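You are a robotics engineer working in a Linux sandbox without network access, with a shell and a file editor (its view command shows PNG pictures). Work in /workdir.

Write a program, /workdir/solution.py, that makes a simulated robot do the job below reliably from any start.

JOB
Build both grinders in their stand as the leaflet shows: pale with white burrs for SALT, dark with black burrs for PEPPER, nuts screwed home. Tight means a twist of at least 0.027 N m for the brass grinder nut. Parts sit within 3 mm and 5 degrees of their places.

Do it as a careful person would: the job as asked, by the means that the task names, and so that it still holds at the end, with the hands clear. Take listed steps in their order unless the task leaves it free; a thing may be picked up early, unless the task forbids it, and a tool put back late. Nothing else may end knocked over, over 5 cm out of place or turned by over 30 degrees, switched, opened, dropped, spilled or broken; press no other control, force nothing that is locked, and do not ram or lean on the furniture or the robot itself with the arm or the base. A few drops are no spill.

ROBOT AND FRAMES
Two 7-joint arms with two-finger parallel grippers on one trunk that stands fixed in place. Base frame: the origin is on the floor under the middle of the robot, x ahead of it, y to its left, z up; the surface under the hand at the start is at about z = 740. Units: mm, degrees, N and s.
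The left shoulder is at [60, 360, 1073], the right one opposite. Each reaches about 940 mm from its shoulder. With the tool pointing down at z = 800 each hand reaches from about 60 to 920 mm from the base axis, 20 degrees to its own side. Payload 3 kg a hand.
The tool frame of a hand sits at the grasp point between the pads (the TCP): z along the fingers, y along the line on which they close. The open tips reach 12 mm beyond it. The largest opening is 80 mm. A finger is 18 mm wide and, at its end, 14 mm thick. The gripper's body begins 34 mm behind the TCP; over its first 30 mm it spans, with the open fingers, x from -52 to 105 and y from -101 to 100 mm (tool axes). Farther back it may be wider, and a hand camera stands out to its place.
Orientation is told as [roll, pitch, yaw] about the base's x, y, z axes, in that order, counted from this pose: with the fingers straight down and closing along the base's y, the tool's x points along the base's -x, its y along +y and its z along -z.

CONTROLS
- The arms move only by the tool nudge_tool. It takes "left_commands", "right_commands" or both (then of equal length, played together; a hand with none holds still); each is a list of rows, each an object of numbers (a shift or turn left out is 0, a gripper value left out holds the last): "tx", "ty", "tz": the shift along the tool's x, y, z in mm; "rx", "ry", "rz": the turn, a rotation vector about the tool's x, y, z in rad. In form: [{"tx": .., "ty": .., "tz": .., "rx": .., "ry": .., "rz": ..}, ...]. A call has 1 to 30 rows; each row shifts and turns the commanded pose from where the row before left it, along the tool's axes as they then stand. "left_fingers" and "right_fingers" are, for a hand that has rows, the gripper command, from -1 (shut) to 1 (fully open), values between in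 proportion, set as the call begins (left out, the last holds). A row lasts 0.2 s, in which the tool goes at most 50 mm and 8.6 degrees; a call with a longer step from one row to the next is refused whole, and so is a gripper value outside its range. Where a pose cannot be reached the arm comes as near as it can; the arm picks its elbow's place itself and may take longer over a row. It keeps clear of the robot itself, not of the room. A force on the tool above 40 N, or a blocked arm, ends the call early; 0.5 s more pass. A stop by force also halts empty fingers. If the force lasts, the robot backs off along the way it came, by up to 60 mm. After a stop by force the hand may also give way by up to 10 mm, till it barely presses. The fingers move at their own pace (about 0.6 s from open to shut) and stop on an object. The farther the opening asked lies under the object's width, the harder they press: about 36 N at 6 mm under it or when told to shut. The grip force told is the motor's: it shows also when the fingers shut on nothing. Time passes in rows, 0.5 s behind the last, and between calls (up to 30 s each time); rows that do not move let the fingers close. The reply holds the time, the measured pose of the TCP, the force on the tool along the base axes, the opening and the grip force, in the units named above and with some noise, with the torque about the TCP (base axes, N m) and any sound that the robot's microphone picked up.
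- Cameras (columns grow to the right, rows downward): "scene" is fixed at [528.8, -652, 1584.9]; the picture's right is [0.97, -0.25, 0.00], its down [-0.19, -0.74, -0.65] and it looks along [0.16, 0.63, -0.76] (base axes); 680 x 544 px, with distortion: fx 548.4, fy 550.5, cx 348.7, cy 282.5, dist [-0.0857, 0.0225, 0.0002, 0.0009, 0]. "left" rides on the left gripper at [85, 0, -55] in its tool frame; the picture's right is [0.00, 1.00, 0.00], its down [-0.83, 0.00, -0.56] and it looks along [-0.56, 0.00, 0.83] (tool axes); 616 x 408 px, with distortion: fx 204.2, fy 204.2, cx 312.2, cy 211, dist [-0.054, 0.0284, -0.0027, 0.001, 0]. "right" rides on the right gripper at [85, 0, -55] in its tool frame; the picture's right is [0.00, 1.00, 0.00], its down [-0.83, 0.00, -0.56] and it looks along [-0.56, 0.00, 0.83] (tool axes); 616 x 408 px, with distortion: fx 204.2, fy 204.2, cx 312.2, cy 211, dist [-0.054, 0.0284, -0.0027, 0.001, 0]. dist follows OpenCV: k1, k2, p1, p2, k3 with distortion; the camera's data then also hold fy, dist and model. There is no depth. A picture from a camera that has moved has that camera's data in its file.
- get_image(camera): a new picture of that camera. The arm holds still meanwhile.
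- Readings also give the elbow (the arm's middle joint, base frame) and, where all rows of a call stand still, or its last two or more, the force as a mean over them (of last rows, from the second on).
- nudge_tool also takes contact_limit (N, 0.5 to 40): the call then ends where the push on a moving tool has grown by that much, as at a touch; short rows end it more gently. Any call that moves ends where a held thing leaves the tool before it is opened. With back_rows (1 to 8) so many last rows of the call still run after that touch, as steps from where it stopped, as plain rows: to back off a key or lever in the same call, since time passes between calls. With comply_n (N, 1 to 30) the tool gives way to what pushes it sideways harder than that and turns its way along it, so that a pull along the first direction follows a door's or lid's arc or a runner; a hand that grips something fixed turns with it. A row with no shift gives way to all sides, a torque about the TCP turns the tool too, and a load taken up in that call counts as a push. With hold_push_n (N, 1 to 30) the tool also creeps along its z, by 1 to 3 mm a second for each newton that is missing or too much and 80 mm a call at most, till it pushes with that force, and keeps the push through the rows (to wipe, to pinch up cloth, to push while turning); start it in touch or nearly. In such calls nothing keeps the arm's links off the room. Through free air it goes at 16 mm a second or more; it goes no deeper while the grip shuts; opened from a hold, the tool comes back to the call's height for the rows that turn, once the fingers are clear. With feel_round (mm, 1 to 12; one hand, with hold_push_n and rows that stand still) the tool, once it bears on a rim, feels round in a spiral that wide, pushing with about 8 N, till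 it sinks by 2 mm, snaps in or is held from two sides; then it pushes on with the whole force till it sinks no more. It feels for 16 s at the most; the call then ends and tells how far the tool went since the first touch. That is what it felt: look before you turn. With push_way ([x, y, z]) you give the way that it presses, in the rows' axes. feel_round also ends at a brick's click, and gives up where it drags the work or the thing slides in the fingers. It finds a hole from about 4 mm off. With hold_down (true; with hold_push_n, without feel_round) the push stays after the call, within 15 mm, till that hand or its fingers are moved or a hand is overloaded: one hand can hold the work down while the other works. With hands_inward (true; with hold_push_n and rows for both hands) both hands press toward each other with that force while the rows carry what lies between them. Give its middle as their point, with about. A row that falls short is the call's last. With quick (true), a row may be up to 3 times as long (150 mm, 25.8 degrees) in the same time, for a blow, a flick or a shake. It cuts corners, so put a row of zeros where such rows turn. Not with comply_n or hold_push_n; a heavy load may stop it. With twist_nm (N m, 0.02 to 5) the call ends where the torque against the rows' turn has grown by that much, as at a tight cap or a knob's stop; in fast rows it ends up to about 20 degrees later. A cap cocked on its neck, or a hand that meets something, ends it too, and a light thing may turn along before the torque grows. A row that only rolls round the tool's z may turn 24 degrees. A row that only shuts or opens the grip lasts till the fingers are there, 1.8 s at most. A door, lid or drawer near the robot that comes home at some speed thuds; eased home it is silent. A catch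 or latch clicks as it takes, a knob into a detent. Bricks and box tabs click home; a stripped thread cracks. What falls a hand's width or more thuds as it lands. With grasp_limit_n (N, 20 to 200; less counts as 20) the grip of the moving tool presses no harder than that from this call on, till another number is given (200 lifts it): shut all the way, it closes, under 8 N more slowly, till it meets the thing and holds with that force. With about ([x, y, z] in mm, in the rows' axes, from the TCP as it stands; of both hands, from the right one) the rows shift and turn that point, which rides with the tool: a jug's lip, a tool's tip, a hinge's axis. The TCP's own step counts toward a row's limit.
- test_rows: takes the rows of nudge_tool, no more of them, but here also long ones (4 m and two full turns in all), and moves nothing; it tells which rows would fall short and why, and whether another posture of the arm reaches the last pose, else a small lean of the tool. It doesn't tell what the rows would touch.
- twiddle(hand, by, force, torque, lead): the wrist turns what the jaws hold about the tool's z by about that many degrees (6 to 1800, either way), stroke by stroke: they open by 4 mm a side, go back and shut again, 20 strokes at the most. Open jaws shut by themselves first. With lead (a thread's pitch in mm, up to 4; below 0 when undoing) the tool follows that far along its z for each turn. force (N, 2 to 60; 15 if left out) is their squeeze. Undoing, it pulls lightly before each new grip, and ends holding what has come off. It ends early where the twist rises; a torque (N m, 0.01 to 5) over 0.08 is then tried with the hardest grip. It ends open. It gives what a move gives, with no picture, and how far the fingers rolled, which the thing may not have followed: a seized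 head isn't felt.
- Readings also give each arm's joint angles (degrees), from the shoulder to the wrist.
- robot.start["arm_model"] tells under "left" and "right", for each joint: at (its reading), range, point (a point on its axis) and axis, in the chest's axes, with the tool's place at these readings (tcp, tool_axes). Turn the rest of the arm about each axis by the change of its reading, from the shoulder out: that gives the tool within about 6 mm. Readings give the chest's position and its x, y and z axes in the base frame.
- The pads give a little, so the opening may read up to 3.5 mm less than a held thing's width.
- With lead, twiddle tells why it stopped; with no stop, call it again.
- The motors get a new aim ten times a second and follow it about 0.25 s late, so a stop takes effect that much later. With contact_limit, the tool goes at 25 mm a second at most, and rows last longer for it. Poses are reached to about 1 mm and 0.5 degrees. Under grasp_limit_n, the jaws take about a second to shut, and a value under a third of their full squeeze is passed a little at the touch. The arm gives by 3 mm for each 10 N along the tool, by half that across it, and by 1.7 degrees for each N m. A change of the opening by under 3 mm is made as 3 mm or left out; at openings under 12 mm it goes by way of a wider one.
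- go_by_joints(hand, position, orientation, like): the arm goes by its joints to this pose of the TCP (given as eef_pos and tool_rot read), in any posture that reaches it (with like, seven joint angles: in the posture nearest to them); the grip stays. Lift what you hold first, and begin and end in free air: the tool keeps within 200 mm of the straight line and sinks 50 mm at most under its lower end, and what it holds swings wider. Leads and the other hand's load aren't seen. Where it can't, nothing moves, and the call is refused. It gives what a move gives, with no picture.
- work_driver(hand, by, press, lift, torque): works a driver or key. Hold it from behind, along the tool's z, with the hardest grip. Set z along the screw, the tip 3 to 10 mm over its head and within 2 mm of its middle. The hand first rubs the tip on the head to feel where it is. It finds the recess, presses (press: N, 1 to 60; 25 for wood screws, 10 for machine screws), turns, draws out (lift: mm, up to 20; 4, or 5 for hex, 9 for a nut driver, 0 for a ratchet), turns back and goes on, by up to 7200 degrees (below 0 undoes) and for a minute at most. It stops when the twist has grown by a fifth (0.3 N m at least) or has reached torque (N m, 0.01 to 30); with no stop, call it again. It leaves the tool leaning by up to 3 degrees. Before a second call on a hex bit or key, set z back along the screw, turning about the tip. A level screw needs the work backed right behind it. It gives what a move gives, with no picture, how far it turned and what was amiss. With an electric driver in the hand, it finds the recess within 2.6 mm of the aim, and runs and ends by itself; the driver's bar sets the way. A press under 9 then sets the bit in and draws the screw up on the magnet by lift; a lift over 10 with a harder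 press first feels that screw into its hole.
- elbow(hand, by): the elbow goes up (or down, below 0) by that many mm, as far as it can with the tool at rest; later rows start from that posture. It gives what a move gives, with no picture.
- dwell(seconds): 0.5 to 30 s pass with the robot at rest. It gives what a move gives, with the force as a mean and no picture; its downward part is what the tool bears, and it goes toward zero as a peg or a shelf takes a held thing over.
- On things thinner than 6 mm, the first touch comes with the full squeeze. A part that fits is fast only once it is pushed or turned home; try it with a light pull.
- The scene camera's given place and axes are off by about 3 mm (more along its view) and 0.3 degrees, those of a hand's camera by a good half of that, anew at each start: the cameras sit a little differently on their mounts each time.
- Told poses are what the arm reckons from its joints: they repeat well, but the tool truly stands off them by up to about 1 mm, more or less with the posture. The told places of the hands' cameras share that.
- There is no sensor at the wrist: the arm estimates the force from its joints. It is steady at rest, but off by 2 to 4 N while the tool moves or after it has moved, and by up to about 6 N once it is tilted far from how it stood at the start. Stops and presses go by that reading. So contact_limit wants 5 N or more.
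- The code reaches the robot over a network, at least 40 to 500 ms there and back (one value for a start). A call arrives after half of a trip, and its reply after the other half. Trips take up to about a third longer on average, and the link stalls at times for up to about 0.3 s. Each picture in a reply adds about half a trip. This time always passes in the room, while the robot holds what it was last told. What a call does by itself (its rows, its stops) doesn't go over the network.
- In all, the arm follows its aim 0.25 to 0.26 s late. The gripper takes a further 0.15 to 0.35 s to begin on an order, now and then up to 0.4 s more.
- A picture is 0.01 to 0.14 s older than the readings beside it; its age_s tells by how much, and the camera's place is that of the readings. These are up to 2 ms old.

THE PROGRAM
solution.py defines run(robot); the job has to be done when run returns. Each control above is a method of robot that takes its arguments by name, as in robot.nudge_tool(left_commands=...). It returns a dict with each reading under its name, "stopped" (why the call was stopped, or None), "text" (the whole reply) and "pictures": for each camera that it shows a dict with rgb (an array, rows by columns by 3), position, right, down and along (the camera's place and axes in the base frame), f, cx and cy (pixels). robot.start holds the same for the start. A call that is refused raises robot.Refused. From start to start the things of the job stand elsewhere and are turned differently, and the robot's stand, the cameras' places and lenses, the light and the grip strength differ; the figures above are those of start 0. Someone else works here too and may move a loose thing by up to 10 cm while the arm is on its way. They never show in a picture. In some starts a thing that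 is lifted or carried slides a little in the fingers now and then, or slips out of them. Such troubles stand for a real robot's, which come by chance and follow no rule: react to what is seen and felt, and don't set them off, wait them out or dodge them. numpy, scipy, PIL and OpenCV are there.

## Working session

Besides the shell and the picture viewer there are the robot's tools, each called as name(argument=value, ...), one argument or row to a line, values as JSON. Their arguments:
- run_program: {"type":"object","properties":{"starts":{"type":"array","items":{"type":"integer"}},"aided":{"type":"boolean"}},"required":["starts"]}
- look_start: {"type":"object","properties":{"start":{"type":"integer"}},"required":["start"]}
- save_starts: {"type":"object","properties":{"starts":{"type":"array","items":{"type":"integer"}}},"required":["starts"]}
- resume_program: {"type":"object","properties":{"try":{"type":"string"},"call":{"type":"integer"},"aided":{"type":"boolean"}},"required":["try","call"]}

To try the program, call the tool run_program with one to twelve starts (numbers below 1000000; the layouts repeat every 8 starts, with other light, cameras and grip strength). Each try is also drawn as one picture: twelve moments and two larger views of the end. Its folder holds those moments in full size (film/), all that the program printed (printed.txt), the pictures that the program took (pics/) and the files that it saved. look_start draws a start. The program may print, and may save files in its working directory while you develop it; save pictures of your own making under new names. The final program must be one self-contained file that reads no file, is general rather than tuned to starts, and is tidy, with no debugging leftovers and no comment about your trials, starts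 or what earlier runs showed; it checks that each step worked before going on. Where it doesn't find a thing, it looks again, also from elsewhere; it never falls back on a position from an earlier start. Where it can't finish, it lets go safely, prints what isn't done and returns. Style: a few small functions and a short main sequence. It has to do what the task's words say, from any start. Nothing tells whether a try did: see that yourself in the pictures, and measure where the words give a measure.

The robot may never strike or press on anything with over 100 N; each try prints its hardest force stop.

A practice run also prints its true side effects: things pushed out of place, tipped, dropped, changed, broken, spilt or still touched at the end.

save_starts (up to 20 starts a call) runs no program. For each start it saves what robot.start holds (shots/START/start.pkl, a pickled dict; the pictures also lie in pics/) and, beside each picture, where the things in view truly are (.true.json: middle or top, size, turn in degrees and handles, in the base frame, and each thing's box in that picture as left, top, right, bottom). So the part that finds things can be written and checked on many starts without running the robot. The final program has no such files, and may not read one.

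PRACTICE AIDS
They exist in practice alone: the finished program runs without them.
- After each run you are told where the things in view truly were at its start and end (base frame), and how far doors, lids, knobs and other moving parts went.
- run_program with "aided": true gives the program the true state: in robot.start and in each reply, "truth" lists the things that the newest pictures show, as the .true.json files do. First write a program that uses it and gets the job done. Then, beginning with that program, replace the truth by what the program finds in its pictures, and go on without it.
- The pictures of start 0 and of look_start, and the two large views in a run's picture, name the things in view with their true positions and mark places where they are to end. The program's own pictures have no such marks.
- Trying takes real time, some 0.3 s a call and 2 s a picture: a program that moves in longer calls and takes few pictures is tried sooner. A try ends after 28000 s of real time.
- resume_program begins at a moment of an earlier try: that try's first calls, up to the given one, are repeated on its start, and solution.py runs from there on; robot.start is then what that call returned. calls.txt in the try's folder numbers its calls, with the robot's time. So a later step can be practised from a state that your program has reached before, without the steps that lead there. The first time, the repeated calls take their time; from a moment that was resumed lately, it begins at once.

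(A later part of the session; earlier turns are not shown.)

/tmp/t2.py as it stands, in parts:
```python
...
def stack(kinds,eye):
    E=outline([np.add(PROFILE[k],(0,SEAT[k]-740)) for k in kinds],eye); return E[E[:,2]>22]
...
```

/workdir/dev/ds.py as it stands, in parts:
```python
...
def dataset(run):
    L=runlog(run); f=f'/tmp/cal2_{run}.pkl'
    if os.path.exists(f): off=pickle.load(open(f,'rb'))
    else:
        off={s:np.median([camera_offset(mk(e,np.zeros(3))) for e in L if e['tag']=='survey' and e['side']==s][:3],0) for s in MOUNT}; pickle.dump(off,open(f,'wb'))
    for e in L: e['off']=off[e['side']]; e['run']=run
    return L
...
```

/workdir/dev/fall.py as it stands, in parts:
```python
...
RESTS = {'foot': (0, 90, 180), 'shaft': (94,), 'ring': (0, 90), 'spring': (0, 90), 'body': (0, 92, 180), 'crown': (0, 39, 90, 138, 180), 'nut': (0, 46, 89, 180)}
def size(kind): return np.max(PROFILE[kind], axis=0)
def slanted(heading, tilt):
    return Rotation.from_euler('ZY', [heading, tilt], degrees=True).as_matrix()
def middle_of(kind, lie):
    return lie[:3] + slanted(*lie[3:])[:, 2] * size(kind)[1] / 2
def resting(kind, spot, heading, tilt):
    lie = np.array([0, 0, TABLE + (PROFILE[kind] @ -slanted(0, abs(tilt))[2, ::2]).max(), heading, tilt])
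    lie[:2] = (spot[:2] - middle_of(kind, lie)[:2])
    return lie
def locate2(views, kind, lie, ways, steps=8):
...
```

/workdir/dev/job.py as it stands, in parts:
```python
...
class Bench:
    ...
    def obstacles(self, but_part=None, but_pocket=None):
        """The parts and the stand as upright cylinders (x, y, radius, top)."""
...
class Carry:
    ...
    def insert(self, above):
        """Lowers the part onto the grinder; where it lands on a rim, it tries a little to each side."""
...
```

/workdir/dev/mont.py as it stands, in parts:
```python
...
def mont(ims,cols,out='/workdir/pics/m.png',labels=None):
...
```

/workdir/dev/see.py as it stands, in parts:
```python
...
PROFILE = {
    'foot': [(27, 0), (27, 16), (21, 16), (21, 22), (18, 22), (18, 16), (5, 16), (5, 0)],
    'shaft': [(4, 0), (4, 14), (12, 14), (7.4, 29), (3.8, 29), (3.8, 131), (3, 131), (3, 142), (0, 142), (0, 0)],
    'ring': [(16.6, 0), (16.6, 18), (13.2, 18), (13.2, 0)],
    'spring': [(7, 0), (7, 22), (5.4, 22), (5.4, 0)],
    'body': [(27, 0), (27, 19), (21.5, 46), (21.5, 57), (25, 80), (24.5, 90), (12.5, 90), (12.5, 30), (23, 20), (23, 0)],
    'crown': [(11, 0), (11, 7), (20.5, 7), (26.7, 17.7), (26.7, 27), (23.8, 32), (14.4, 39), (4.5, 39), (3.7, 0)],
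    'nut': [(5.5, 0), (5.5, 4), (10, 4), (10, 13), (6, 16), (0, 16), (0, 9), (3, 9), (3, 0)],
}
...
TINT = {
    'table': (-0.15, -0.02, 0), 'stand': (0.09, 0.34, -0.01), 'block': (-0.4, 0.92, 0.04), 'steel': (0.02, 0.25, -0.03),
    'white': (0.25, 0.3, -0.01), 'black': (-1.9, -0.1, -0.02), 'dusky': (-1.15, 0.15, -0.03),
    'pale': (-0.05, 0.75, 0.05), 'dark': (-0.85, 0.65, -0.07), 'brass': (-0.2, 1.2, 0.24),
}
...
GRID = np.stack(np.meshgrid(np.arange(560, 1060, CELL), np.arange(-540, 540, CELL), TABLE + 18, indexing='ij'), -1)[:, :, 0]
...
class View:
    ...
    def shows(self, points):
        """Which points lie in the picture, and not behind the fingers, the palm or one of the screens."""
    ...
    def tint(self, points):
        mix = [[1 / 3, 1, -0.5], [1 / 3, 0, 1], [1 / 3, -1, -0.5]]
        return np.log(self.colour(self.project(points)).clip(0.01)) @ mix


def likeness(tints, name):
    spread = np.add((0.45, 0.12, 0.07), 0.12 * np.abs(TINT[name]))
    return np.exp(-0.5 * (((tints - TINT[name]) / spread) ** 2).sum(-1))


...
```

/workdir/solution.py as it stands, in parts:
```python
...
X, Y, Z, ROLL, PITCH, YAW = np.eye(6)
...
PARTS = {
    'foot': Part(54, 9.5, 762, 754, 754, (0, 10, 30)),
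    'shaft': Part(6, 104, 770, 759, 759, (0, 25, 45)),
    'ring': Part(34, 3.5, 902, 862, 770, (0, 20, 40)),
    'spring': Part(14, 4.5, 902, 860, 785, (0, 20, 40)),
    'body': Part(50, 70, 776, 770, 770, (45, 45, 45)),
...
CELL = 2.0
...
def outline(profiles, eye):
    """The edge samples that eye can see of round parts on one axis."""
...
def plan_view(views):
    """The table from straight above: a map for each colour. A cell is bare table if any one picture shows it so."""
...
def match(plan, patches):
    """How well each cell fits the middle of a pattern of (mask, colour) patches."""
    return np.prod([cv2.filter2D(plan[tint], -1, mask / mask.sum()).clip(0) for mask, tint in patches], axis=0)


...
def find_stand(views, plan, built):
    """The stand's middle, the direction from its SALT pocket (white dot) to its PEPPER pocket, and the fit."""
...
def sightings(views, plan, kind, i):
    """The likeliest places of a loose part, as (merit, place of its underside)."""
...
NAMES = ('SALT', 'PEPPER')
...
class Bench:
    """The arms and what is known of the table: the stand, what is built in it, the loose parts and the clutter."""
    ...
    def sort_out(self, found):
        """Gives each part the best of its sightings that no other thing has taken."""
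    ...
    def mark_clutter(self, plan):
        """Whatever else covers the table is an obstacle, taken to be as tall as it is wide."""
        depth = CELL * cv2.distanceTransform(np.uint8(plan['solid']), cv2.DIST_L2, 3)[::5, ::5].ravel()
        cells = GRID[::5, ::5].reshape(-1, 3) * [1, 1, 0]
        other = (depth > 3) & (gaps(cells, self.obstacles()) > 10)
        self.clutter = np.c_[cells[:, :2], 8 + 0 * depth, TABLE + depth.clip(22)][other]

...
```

```bash
cd /workdir; sed -i "s/sharp = (normal\[1:\] \* normal\[:-1\]).sum(-1) < [0-9.]*/sharp = (normal[1:] * normal[:-1]).sum(-1) < 0.78/; s/(10, 4), (10, 13), (6, 16)/(10, 4), (10, 12.8), (6.3, 16)/" dev/see.py
cat >> dev/fall.py <<'E'
COLOUR = {'foot': ('steel', 'steel'), 'shaft': ('white', 'dusky'), 'ring': ('white', 'black'), 'spring': ('dusky', 'dusky'), 'body': ('pale', 'dark'), 'crown': ('pale', 'dark'), 'nut': ('brass', 'brass')}
def gaps(points, obstacles):
    beside = np.hypot(points[:, :1] - obstacles[:, 0], points[:, 1:2] - obstacles[:, 1]) - obstacles[:, 2]
    return np.maximum(beside, points[:, 2:3] - obstacles[:, 3]).min(1, initial=np.inf)
def sections(kind):
    outside = np.array(PROFILE[kind][:np.argmax(PROFILE[kind], axis=0)[1] + 1], float)
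    return np.vstack([np.linspace(a, b, int((b - a)[1] / 5) + 2) for a, b in itertools.pairwise(outside)])
def columns(kind, lie, least=0):
    axes, found = slanted(*lie[3:]), []
    for radius, height in sections(kind):
        narrow = max(radius * abs(axes[2, 2]), 3)
        for side in np.linspace(-1, 1, 9) * (radius - narrow):
            x, y, z = lie[:3] + axes @ (0, side, height)
            if radius >= least: found.append((x, y, narrow, z + abs(axes[2, 0]) * np.sqrt(radius ** 2 - side ** 2)))
    return np.unique(np.round(found, 1), axis=0)
def plan_low(views, z):
    G = GRID + [0, 0, z - GRID[0, 0, 2]]
    layers = []
    for view in views:
        ray = G - view.eye
        seen = view.shows(G) & (np.hypot(ray[..., 0], ray[..., 1]) < -1.05 * ray[..., 2])
        layers.append(np.where(seen[..., None], view.tint(G), np.nan))
    layers = np.ma.masked_invalid(layers)
    tints = np.ma.median(layers, axis=0).filled(0)
    plan = {name: likeness(tints, name) for name in TINT}
    plan['table'] = 1.0 * (likeness(layers, 'table').max(0).filled(1) > 0.3)
    plan['solid'] = 1 - plan['table']
    plan['soft'] = (1.0 * (likeness(layers, 'table') < 0.3)).mean(0).filled(0)
    return plan
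E
cat > /tmp/e.py <<'E'
import sys,time; sys.path.insert(0,'/workdir/dev')
from fall import *
ims=[]
for s in (17,18,21):
    L=dataset(f'026_start{s}'); V=[view(e) for e in L if e['tag']=='survey2']; t0=time.time()
    p=plan_low(V,750); print(time.time()-t0)
    ims+= [np.uint8(255*p['solid'][::-1,::-1]),np.uint8(255*p['soft'][::-1,::-1]),np.uint8(255*np.dstack([p['white'],p['dusky'],p['black']])[::-1,::-1])]
mont(ims,3)
E
python /tmp/e.py
```

```text
1.7209155559539795
1.5217676162719727
1.4977173805236816
```

View /workdir/pics/m.png

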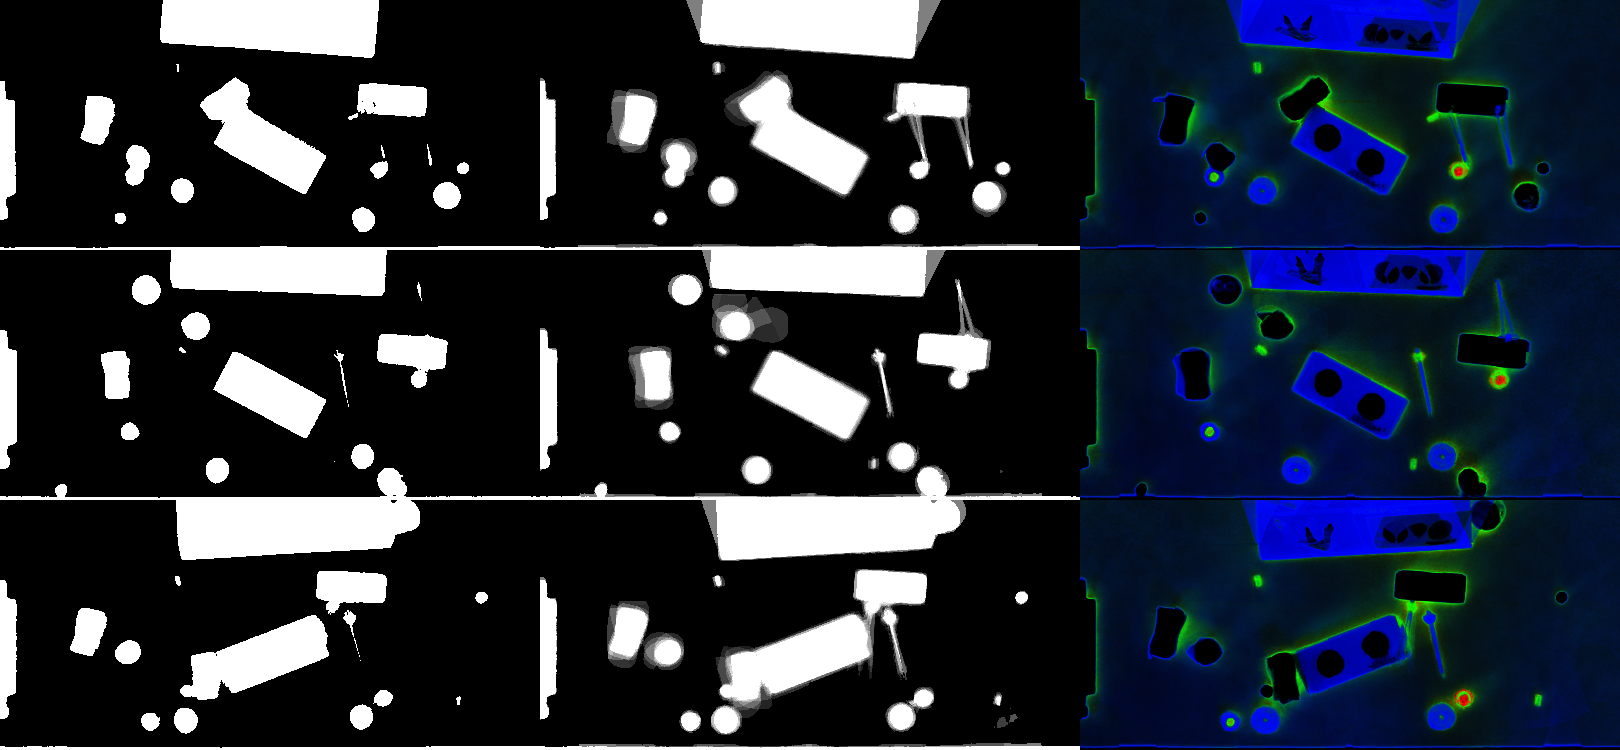

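```bash
cd /workdir; cat >> dev/fall.py <<'E'
RESTS['shaft']=(60, 70, 80, 87, 94, 102)
def guesses(kind, spot, step=15):
    return [resting(kind, spot, heading, tilt) for tilt in RESTS[kind] for heading in range(0, 360 if tilt % 180 else 1, step)]
def part_edges(kind, lie, eye):
    axes, half = slanted(*lie[3:]), Z * size(kind)[1] / 2
    return (outline([PROFILE[kind]], eye @ axes + half[:3]) - half) @ np.kron(np.eye(2), axes.T)
def examine(views, kind, spot):
    def evidence(found):
        lie, quality = found
        return (quality - 0.2) * sum(len(part_edges(kind, lie, view.eye - middle_of(kind, lie))) for view in views) ** 0.5
    found = [locate2(views, kind, lie, [6 * X, 6 * Y, 6 * YAW], 2) for lie in guesses(kind, spot)]
    better = []
    for lie, _ in sorted(found, key=evidence)[-4:]:
        lie, _ = locate2(views, kind, lie, [size(kind)[1] / 6 * X], 10)
        better.append(locate2(views, kind, lie, [2 * X, 2 * Y, 2 * Z, 3 * PITCH, 3 * YAW], 1))
    return max(better, key=evidence)
def fallen(plan, kind, i):
    cells = np.stack(np.meshgrid(*2 * [np.arange(-42, 43) * CELL], 0, indexing='ij'), -1).reshape(-1, 3)
    score = 0
    for lie in guesses(kind, np.zeros(2), 6 if kind == 'shaft' else 20):
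        beyond, bulk = (gaps(cells, columns(kind, lie, least)).reshape(85, 85) for least in (0, size(kind)[0] / 2))
        score = np.maximum(score, match(plan, [(bulk < 0, COLOUR[kind][i]), (beyond < 0, 'fresh'), (abs(beyond - 8) < 3, 'free')]))
    for _ in range(3):
        cell = np.unravel_index(score.argmax(), score.shape)
        yield score[cell], GRID[cell]
        score[np.linalg.norm(GRID - GRID[cell], axis=-1) < 30] = 0
E
cat > /tmp/e.py <<'E'
import sys,time; sys.path.insert(0,'/workdir/dev'); sys.path.insert(0,'/workdir')
from fall import *
import solution as S
np.set_printoptions(precision=0)
for s in eval(sys.argv[1]):
    L=dataset(f'026_start{s}'); V0=[view(e) for e in L if e['tag']=='survey'][:12]; V=[view(e) for e in L if e['tag']=='survey2']
    b=S.Bench.__new__(S.Bench); b.built=[[],[]]; plan=plan_view(V0); b.middle,b.yaw,q=find_stand(V0,plan,b.built)
    b.sort_out([(*f,(k,i)) for k in PARTS for i in (0,1) for f in sightings(V0,plan,k,i)]); b.mark_clutter(plan); b.loose={}
    plan=plan_low(V,752); known=np.zeros(GRID.shape[:2],np.uint8)
    for x,y,r,_ in np.vstack([b.obstacles(),b.clutter]): cv2.circle(known,(int((y-GRID[0,0,1])/CELL+.5),int((x-GRID[0,0,0])/CELL+.5)),int(r/CELL),1,-1)
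    plan['fresh']=plan['soft']*(1-known); plan['free']=1-plan['fresh']
    T=[t for e in L if e['tag']=='survey2' for t in e['truth']]; R={}
    for kind in list(PARTS)[1:]:
        for i in ((0,) if kind in('spring','nut') else (0,1)):
            t0=time.time(); out=[]
            for sc,spot in fallen(plan,kind,i):
                if sc<0.03: continue
                near=sorted(V,key=lambda v:np.linalg.norm(v.eye-spot))[:4]
                lie,q=examine(near,kind,spot); m=middle_of(kind,lie)
                t=[t for t in T if t['name']==NAMES[kind][i] and np.linalg.norm(t['centre'][:2]-m[:2])<6]
                out.append((sc*q,lie,f"{m[:2]} t{lie[4]:.0f} s{sc:.2f} q{q:.2f}"+(f" OK{t[0]['tilt']}" if t else '')))
            out.sort(key=lambda o:-o[0]); R[kind,i]=[o[1] for o in out]
            print(s,kind,i,' | '.join(o[2] for o in out),'%.0fs'%(time.time()-t0),flush=True)
    pickle.dump(R,open(f'/tmp/F{s}.pkl','wb'))
E
(OMP_NUM_THREADS=1 timeout 570 python /tmp/e.py 18,20 > /tmp/o0 2>&1 & OMP_NUM_THREADS=1 timeout 570 python /tmp/e.py 22,23 > /tmp/o1 2>&1; wait); cat /tmp/o0 /tmp/o1
```

```text
18 shaft 0 [601.  73.] t77 s0.39 q0.37 | [601. 139.] t82 s0.40 q0.29 | [658. 113.] t67 s0.39 q0.26 46s
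18 shaft 1 [ 795. -149.] t93 s0.48 q0.48 OK94 | [ 869. -311.] t86 s0.34 q0.31 | [ 835. -277.] t86 s0.35 q0.29 46s
18 ring 0 [696. 280.] t-0 s0.50 q0.72 OK0 | [616.  95.] t6 s0.46 q0.40 | [618. 117.] t-0 s0.45 q0.39 5s
18 ring 1 [ 798. -298.] t-2 s0.41 q0.43 OK0 | [696. 280.] t-0 s0.06 q0.72 | [ 837. -146.] t98 s0.05 q0.38 5s
18 spring 0 [859. 177.] t89 s0.59 q0.56 OK90 | [ 847. -137.] t98 s0.60 q0.41 | [ 801. -303.] t91 s0.49 q0.36 5s
18 body 0 [808. 306.] t91 s0.59 q0.60 OK92 | [808. 306.] t91 s0.40 q0.60 OK92 | [992. 235.] t100 s0.67 q0.33 7s
18 body 1 [907. 146.] t0 s0.49 q0.46 OK0 | [ 595. -229.] t98 s0.55 q0.26 | [ 580. -243.] t97 s0.33 q0.26 8s
18 crown 0 [978. 247.] t180 s0.67 q0.56 OK180 | [775. 303.] t90 s0.44 q0.35 | [838. 309.] t87 s0.45 q0.33 13s
18 crown 1 [ 599. -242.] t42 s0.60 q0.47 OK40 | [907. 146.] t1 s0.50 q0.26 | [908. 165.] t82 s0.17 q0.22 13s
18 nut 0 [579. 417.] t175 s0.41 q0.57 OK180 | [ 575. -266.] t95 s0.11 q0.36 OK180 | [ 861. -251.] t176 s0.06 q0.39 8s
20 shaft 0 [648. 172.] t92 s0.42 q0.33 | [672. 177.] t54 s0.38 q0.36 | [ 698. -117.] t91 s0.38 q0.36 47s
20 shaft 1 [ 963. -210.] t57 s0.48 q0.46 OK58 | [ 675. -286.] t93 s0.44 q0.32 | [ 879. -240.] t81 s0.41 q0.32 46s
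20 ring 0 [660. 173.] t0 s0.43 q0.74 OK0 | [689. 123.] t-5 s0.43 q0.40 | [ 640. -124.] t98 s0.40 q0.40 5s
20 ring 1 [ 634. -308.] t92 s0.12 q0.55 OK90 | [660. 173.] t0 s0.06 q0.74 | [ 903. -217.] t91 s0.12 q0.36 5s
20 spring 0 [626.  43.] t97 s0.60 q0.60 OK90 | [ 623. -167.] t87 s0.52 q0.48 OK90 | [ 918. -203.] t83 s0.60 q0.42 4s
20 body 0 [873. 421.] t92 s0.53 q0.62 OK92 | [752. 290.] t3 s0.64 q0.29 | [859. 423.] t85 s0.41 q0.32 8s
20 body 1 [977. 241.] t92 s0.56 q0.46 OK92 | [977. 242.] t92 s0.37 q0.46 OK92 | [ 667. -264.] t-0 s0.47 q0.26 7s
20 crown 0 [751. 290.] t0 s0.65 q0.69 OK0 | [842. 425.] t84 s0.49 q0.33 | [905. 416.] t92 s0.33 q0.37 13s
20 crown 1 [ 669. -267.] t137 s0.50 q0.52 OK138 | [965. 216.] t132 s0.45 q0.28 | [1001.  269.] t38 s0.38 q0.29 12s
20 nut 0 [759. 349.] t87 s0.49 q0.53 OK87 | [ 636. -285.] t81 s0.11 q0.46 OK0 | [ 868. -219.] t178 s0.06 q0.38 8s
22 shaft 0 [ 810. -470.] t94 s0.68 q0.56 OK94 | [ 812. -481.] t99 s0.66 q0.43 | [713.  84.] t85 s0.37 q0.34 45s
22 shaft 1 [ 961. -181.] t76 s0.25 q0.46 OK102 | [ 913. -168.] t84 s0.22 q0.29 | [ 655. -216.] t53 s0.24 q0.25 44s
22 ring 0 [ 822. -533.] t88 s0.48 q0.40 | [668.  99.] t0 s0.43 q0.42 | [636. -37.] t-3 s0.43 q0.40 4s
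22 ring 1 [ 661. -203.] t-2 s0.51 q0.51 OK0 | [ 947. -183.] t97 s0.03 q0.37 | [ 631. -251.] t7 s0.04 q0.29 5s
22 spring 0 [726. 267.] t89 s0.67 q0.59 OK90 | [ 631. -251.] t98 s0.70 q0.54 OK90 | [ 667. -203.] t98 s0.36 q0.41 5s
22 body 0 [979. 298.] t92 s0.41 q0.60 OK92 | [979. 298.] t91 s0.36 q0.60 OK92 | [621. 204.] t98 s0.56 q0.25 7s
22 body 1 [755. 115.] t-0 s0.50 q0.55 OK0 | [ 754. -303.] t4 s0.71 q0.25 | [750. 133.] t95 s0.18 q0.18 8s
22 crown 0 [649. 203.] t136 s0.61 q0.54 OK137 | [949. 302.] t88 s0.42 q0.36 | [1014.  289.] t82 s0.33 q0.33 12s
22 crown 1 [ 753. -304.] t180 s0.74 q0.57 OK180 | [757. 115.] t35 s0.51 q0.28 | [750. 126.] t98 s0.18 q0.23 14s
22 nut 0 [662. 478.] t180 s0.54 q0.48 OK88 | [ 786. -399.] t88 s0.50 q0.49 OK0 | [ 896. -235.] t185 s0.05 q0.38 9s
23 shaft 0 [ 981. -229.] t94 s0.42 q0.51 | [572. 144.] t91 s0.39 q0.30 | [665.  94.] t78 s0.39 q0.30 47s
23 shaft 1 [ 981. -229.] t94 s0.55 q0.51 OK94 | [ 813. -138.] t96 s0.44 q0.32 | [ 898. -273.] t86 s0.39 q0.33 46s
23 ring 0 [785. 197.] t-1 s0.51 q0.73 OK0 | [627. 118.] t5 s0.45 q0.40 | [634. 129.] t7 s0.43 q0.38 5s
23 ring 1 [ 757. -228.] t-1 s0.35 q0.45 OK0 | [ 800. -161.] t98 s0.11 q0.47 | [ 933. -245.] t85 s0.09 q0.32 5s
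23 spring 0 [821. 156.] t96 s0.65 q0.57 OK90 | [ 800. -164.] t98 s0.62 q0.51 OK90 | [ 938. -246.] t94 s0.60 q0.41 5s
23 body 0 [818. 226.] t97 s0.77 q0.31 | [816. 219.] t97 s0.20 q0.32 | [ 876. -276.] t93 s0.17 q0.32 8s
23 body 1 [987. 272.] t92 s0.46 q0.44 OK92 | [987. 272.] t92 s0.36 q0.44 OK92 | [ 776. -247.] t99 s0.55 q0.28 7s
23 crown 0 [835. 250.] t179 s0.78 q0.56 OK180 | [ 867. -253.] t31 s0.20 q0.31 | [ 900. -329.] t135 s0.17 q0.34 13s
23 crown 1 [ 775. -267.] t1 s0.56 q0.55 OK0 | [957. 257.] t94 s0.40 q0.27 | [1018.  291.] t43 s0.36 q0.25 12s
23 nut 0 [ 594. -340.] t-1 s0.47 q0.60 OK0 | [667. 311.] t182 s0.40 q0.54 OK180 | [ 845. -255.] t89 s0.06 q0.31 9s
```

```bash
cd /workdir; cat >> dev/fall.py <<'E'
def examine(views, kind, spot, heading):
    def evidence(found):
        lie, quality = found
        return (quality - 0.2) * sum(len(part_edges(kind, lie, view.eye - middle_of(kind, lie))) for view in views) ** 0.5
    length = size(kind)[1]
    turns = range(0, 360, 15) if length < 50 else (-8, 0, 8, 172, 180, 188)
    lies = [resting(kind, spot, heading + angle, tilt) for tilt in RESTS[kind] for angle in (turns if tilt % 180 else [0])]
    found = [locate2(views, kind, lie, [max(6, length / 7) * X, 8 * Y, 5 * YAW], 3) for lie in lies]
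    better = []
    for lie, _ in sorted(found, key=evidence)[-6:]:
        lie, _ = locate2(views, kind, lie, [np.r_[slanted(0, lie[4])[:, 2], 0, 0, 0] * length / 3], 20)
        better.append(locate2(views, kind, lie, [2 * X, 2 * Y, 2 * Z, 3 * PITCH, 3 * YAW], 1))
    return max(better, key=evidence)
def fallen(plan, kind, i):
    cells = np.stack(np.meshgrid(*2 * [np.arange(-42, 43) * CELL], 0, indexing='ij'), -1).reshape(-1, 3)
    scores = []
    for heading in range(0, 360, 6):
        lie = resting(kind, np.zeros(2), heading, 90)
        beyond, bulk = (gaps(cells, columns(kind, lie, least)).reshape(85, 85) for least in (0, size(kind)[0] / 2))
        scores.append(match(plan, [(bulk < 0, COLOUR[kind][i]), (beyond < 0, 'fresh'), (abs(beyond - 9) < 3, 'free')]))
    score, heading = np.max(scores, axis=0), 6 * np.argmax(scores, axis=0)
    for _ in range(3):
        cell = np.unravel_index(score.argmax(), score.shape)
        yield score[cell], GRID[cell], heading[cell]
        score[np.linalg.norm(GRID - GRID[cell], axis=-1) < 30] = 0
E
cat > /tmp/e.py <<'E'
import sys,time; sys.path.insert(0,'/workdir/dev'); sys.path.insert(0,'/workdir')
from fall import *
import solution as S
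np.set_printoptions(precision=0)
def paint(obs):
    known=np.zeros(GRID.shape[:2],np.uint8)
    for x,y,r,_ in obs: cv2.circle(known,(int((y-GRID[0,0,1])/CELL+.5),int((x-GRID[0,0,0])/CELL+.5)),int(r/CELL+.5),1,-1)
    return known
for s in eval(sys.argv[1]):
    L=dataset(f'026_start{s}'); V0=[view(e) for e in L if e['tag']=='survey'][:12]; V=[view(e) for e in L if e['tag']=='survey2']
    b=S.Bench.__new__(S.Bench); b.built=[[],[]]; plan=plan_view(V0); b.middle,b.yaw,q=find_stand(V0,plan,b.built)
    b.sort_out([(*f,(k,i)) for k in PARTS for i in (0,1) for f in sightings(V0,plan,k,i)]); b.mark_clutter(plan); b.loose={}
    fixed=np.vstack([b.obstacles(),b.clutter]); planh=plan_view(V); plan=plan_low(V,752)
    T=[t for e in L if e['tag']=='survey2' for t in e['truth']]; R={}
    for kind in ['foot','body','crown','ring','nut','spring','shaft']:
        for i in (0,1):
            known=paint(np.vstack([fixed]+[columns(k,l)+[0,0,2,0] for (k,_),l in R.items()])); plan['fresh']=plan['soft']*(1-known); plan['free']=1-plan['fresh']
            t0=time.time(); out=[]
            for sc,spot,h in fallen(plan,kind,i):
                if sc<0.03: continue
                near=sorted(V,key=lambda v:np.linalg.norm(v.eye-spot))[:4]
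                lie,q=examine(near,kind,spot,h); m=middle_of(kind,lie)
                t=[t for t in T if t['name']==NAMES[kind][i] and np.linalg.norm(t['centre'][:2]-m[:2])<6]
                out.append((sc*(q-.3),lie,f"{m[:2]} t{lie[4]:.0f} s{sc:.2f} q{q:.2f}"+(f" OK{t[0]['tilt']}" if t else ''),q))
            out.sort(key=lambda o:-o[0])
            if out and out[0][3]>.36: R[kind,i]=out[0][1]
            if kind=='shaft' or not out or out[0][3]<.42: print(s,kind,i,' | '.join(o[2] for o in out),'%.0fs'%(time.time()-t0),flush=True)
    pickle.dump((R,b.middle,b.yaw,b.clutter),open(f'/tmp/F{s}.pkl','wb'))
E
(OMP_NUM_THREADS=1 python /tmp/e.py 18,20,16,17 > /tmp/o0 2>&1 & OMP_NUM_THREADS=1 python /tmp/e.py 22,23,19,21 > /tmp/o1 2>&1; wait); cat /tmp/o0 /tmp/o1
```

```text
Still running in the background as job /tmp/bash_jobs.1000/c06d74f03feb (pid 5731).
```

```bash
sleep 240; cat /tmp/o0 /tmp/o1; cat /tmp/bash_jobs.1000/c06d74f03feb/rc
```

```text
18 nut 1 [ 575. -266.] t95 s0.11 q0.36 OK180 | [ 861. -251.] t178 s0.06 q0.39 | [ 854. -320.] t177 s0.05 q0.40 12s
18 spring 1 [ 846. -136.] t95 s0.47 q0.41 | [ 630. -128.] t90 s0.20 q0.52 OK90 | [ 801. -303.] t91 s0.48 q0.36 8s
18 shaft 0 [ 931. -305.] t101 s0.31 q0.55 OK102 | [1028.  209.] t74 s0.25 q0.28 | [ 837. -340.] t109 s0.26 q0.27 15s
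18 shaft 1 [ 795. -149.] t93 s0.27 q0.48 OK94 | [ 847. -310.] t86 s0.27 q0.29 | [ 828. -274.] t88 s0.29 q0.26 17s
20 shaft 0 [ 785. -291.] t101 s0.26 q0.60 OK102 | [1022.  218.] t90 s0.21 q0.33 | [882. 443.] t65 s0.31 q0.28 15s
20 shaft 1 [ 963. -210.] t57 s0.28 q0.46 OK58 | [1058.  221.] t102 s0.25 q0.34 | [ 873. -206.] t55 s0.23 q0.29 14s
16 shaft 0 [ 919. -251.] t93 s0.58 q0.56 | [ 883. -259.] t89 s0.43 q0.33 | [ 911. -287.] t83 s0.44 q0.32 17s
16 shaft 1 [ 936. -208.] t94 s0.69 q0.46 | [ 928. -250.] t68 s0.35 q0.36 | [ 962. -277.] t108 s0.34 q0.36 17s
17 shaft 0 [1041.  231.] t102 s0.25 q0.43 | [1007. -229.] t93 s0.25 q0.31 | [1059. -226.] t85 s0.26 q0.27 11s
17 shaft 1 [ 791. -218.] t101 s0.31 q0.50 | [ 837. -243.] t101 s0.26 q0.34 | [820.  12.] t87 s0.31 q0.31 17s
22 ring 0 [ 819. -515.] t98 s0.47 q0.41 | [1004.  258.] t98 s0.22 q0.39 | [1042.  270.] t97 s0.24 q0.27 6s
22 shaft 0 [ 810. -470.] t94 s0.38 q0.56 OK94 | [991. 267.] t84 s0.27 q0.31 | [1036.  260.] t89 s0.31 q0.23 14s
22 shaft 1 [ 960. -180.] t102 s0.24 q0.48 OK102 | [ 964. -183.] t100 s0.23 q0.40 OK102 | [1017.  250.] t102 s0.21 q0.32 15s
23 body 0 [816. 219.] t98 s0.25 q0.32 | [834. 256.] t177 s0.26 q0.29 | [834. 245.] t184 s0.23 q0.28 10s
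23 shaft 0 [ 981. -229.] t93 s0.44 q0.52 | [ 981. -229.] t94 s0.35 q0.51 | [ 904. -291.] t90 s0.35 q0.37 14s
23 shaft 1 [1046.  249.] t86 s0.38 q0.31 | [1041.  263.] t87 s0.29 q0.31 | [997. 232.] t52 s0.27 q0.25 11s
19 body 0 [648. 271.] t100 s0.23 q0.27 | [618. 254.] t2 s0.23 q0.27 | [634. 225.] t84 s0.22 q0.25 9s
19 body 1 [850. -42.] t91 s0.55 q0.39 | [850. -42.] t91 s0.29 q0.39 | [850. -42.] t91 s0.28 q0.39 10s
19 crown 1 [ 828. -264.] t88 s0.50 q0.39 | [ 903. -172.] t33 s0.17 q0.32 | [837. -59.] t130 s0.17 q0.22 18s
19 shaft 0 [ 979. -282.] t98 s0.43 q0.49 | [ 942. -206.] t64 s0.46 q0.34 | [ 884. -254.] t84 s0.31 q0.31 16s
19 shaft 1 [795.  17.] t88 s0.35 q0.30 | [ 792. -102.] t56 s0.28 q0.26 | [ 864. -132.] t82 s0.27 q0.23 16s
21 crown 1 [1022. -274.] t40 s0.41 q0.39 | [667. 158.] t131 s0.16 q0.33 | [1045. -273.] t41 s0.16 q0.25 14s
21 shaft 0 [ 773. -172.] t95 s0.58 q0.58 | [ 854. -129.] t55 s0.45 q0.33 | [ 864. -175.] t54 s0.44 q0.32 18s
21 shaft 1 [ 794. -114.] t80 s0.41 q0.46 | [ 843. -123.] t86 s0.39 q0.32 | [ 867. -161.] t66 s0.38 q0.27 17s
0
```

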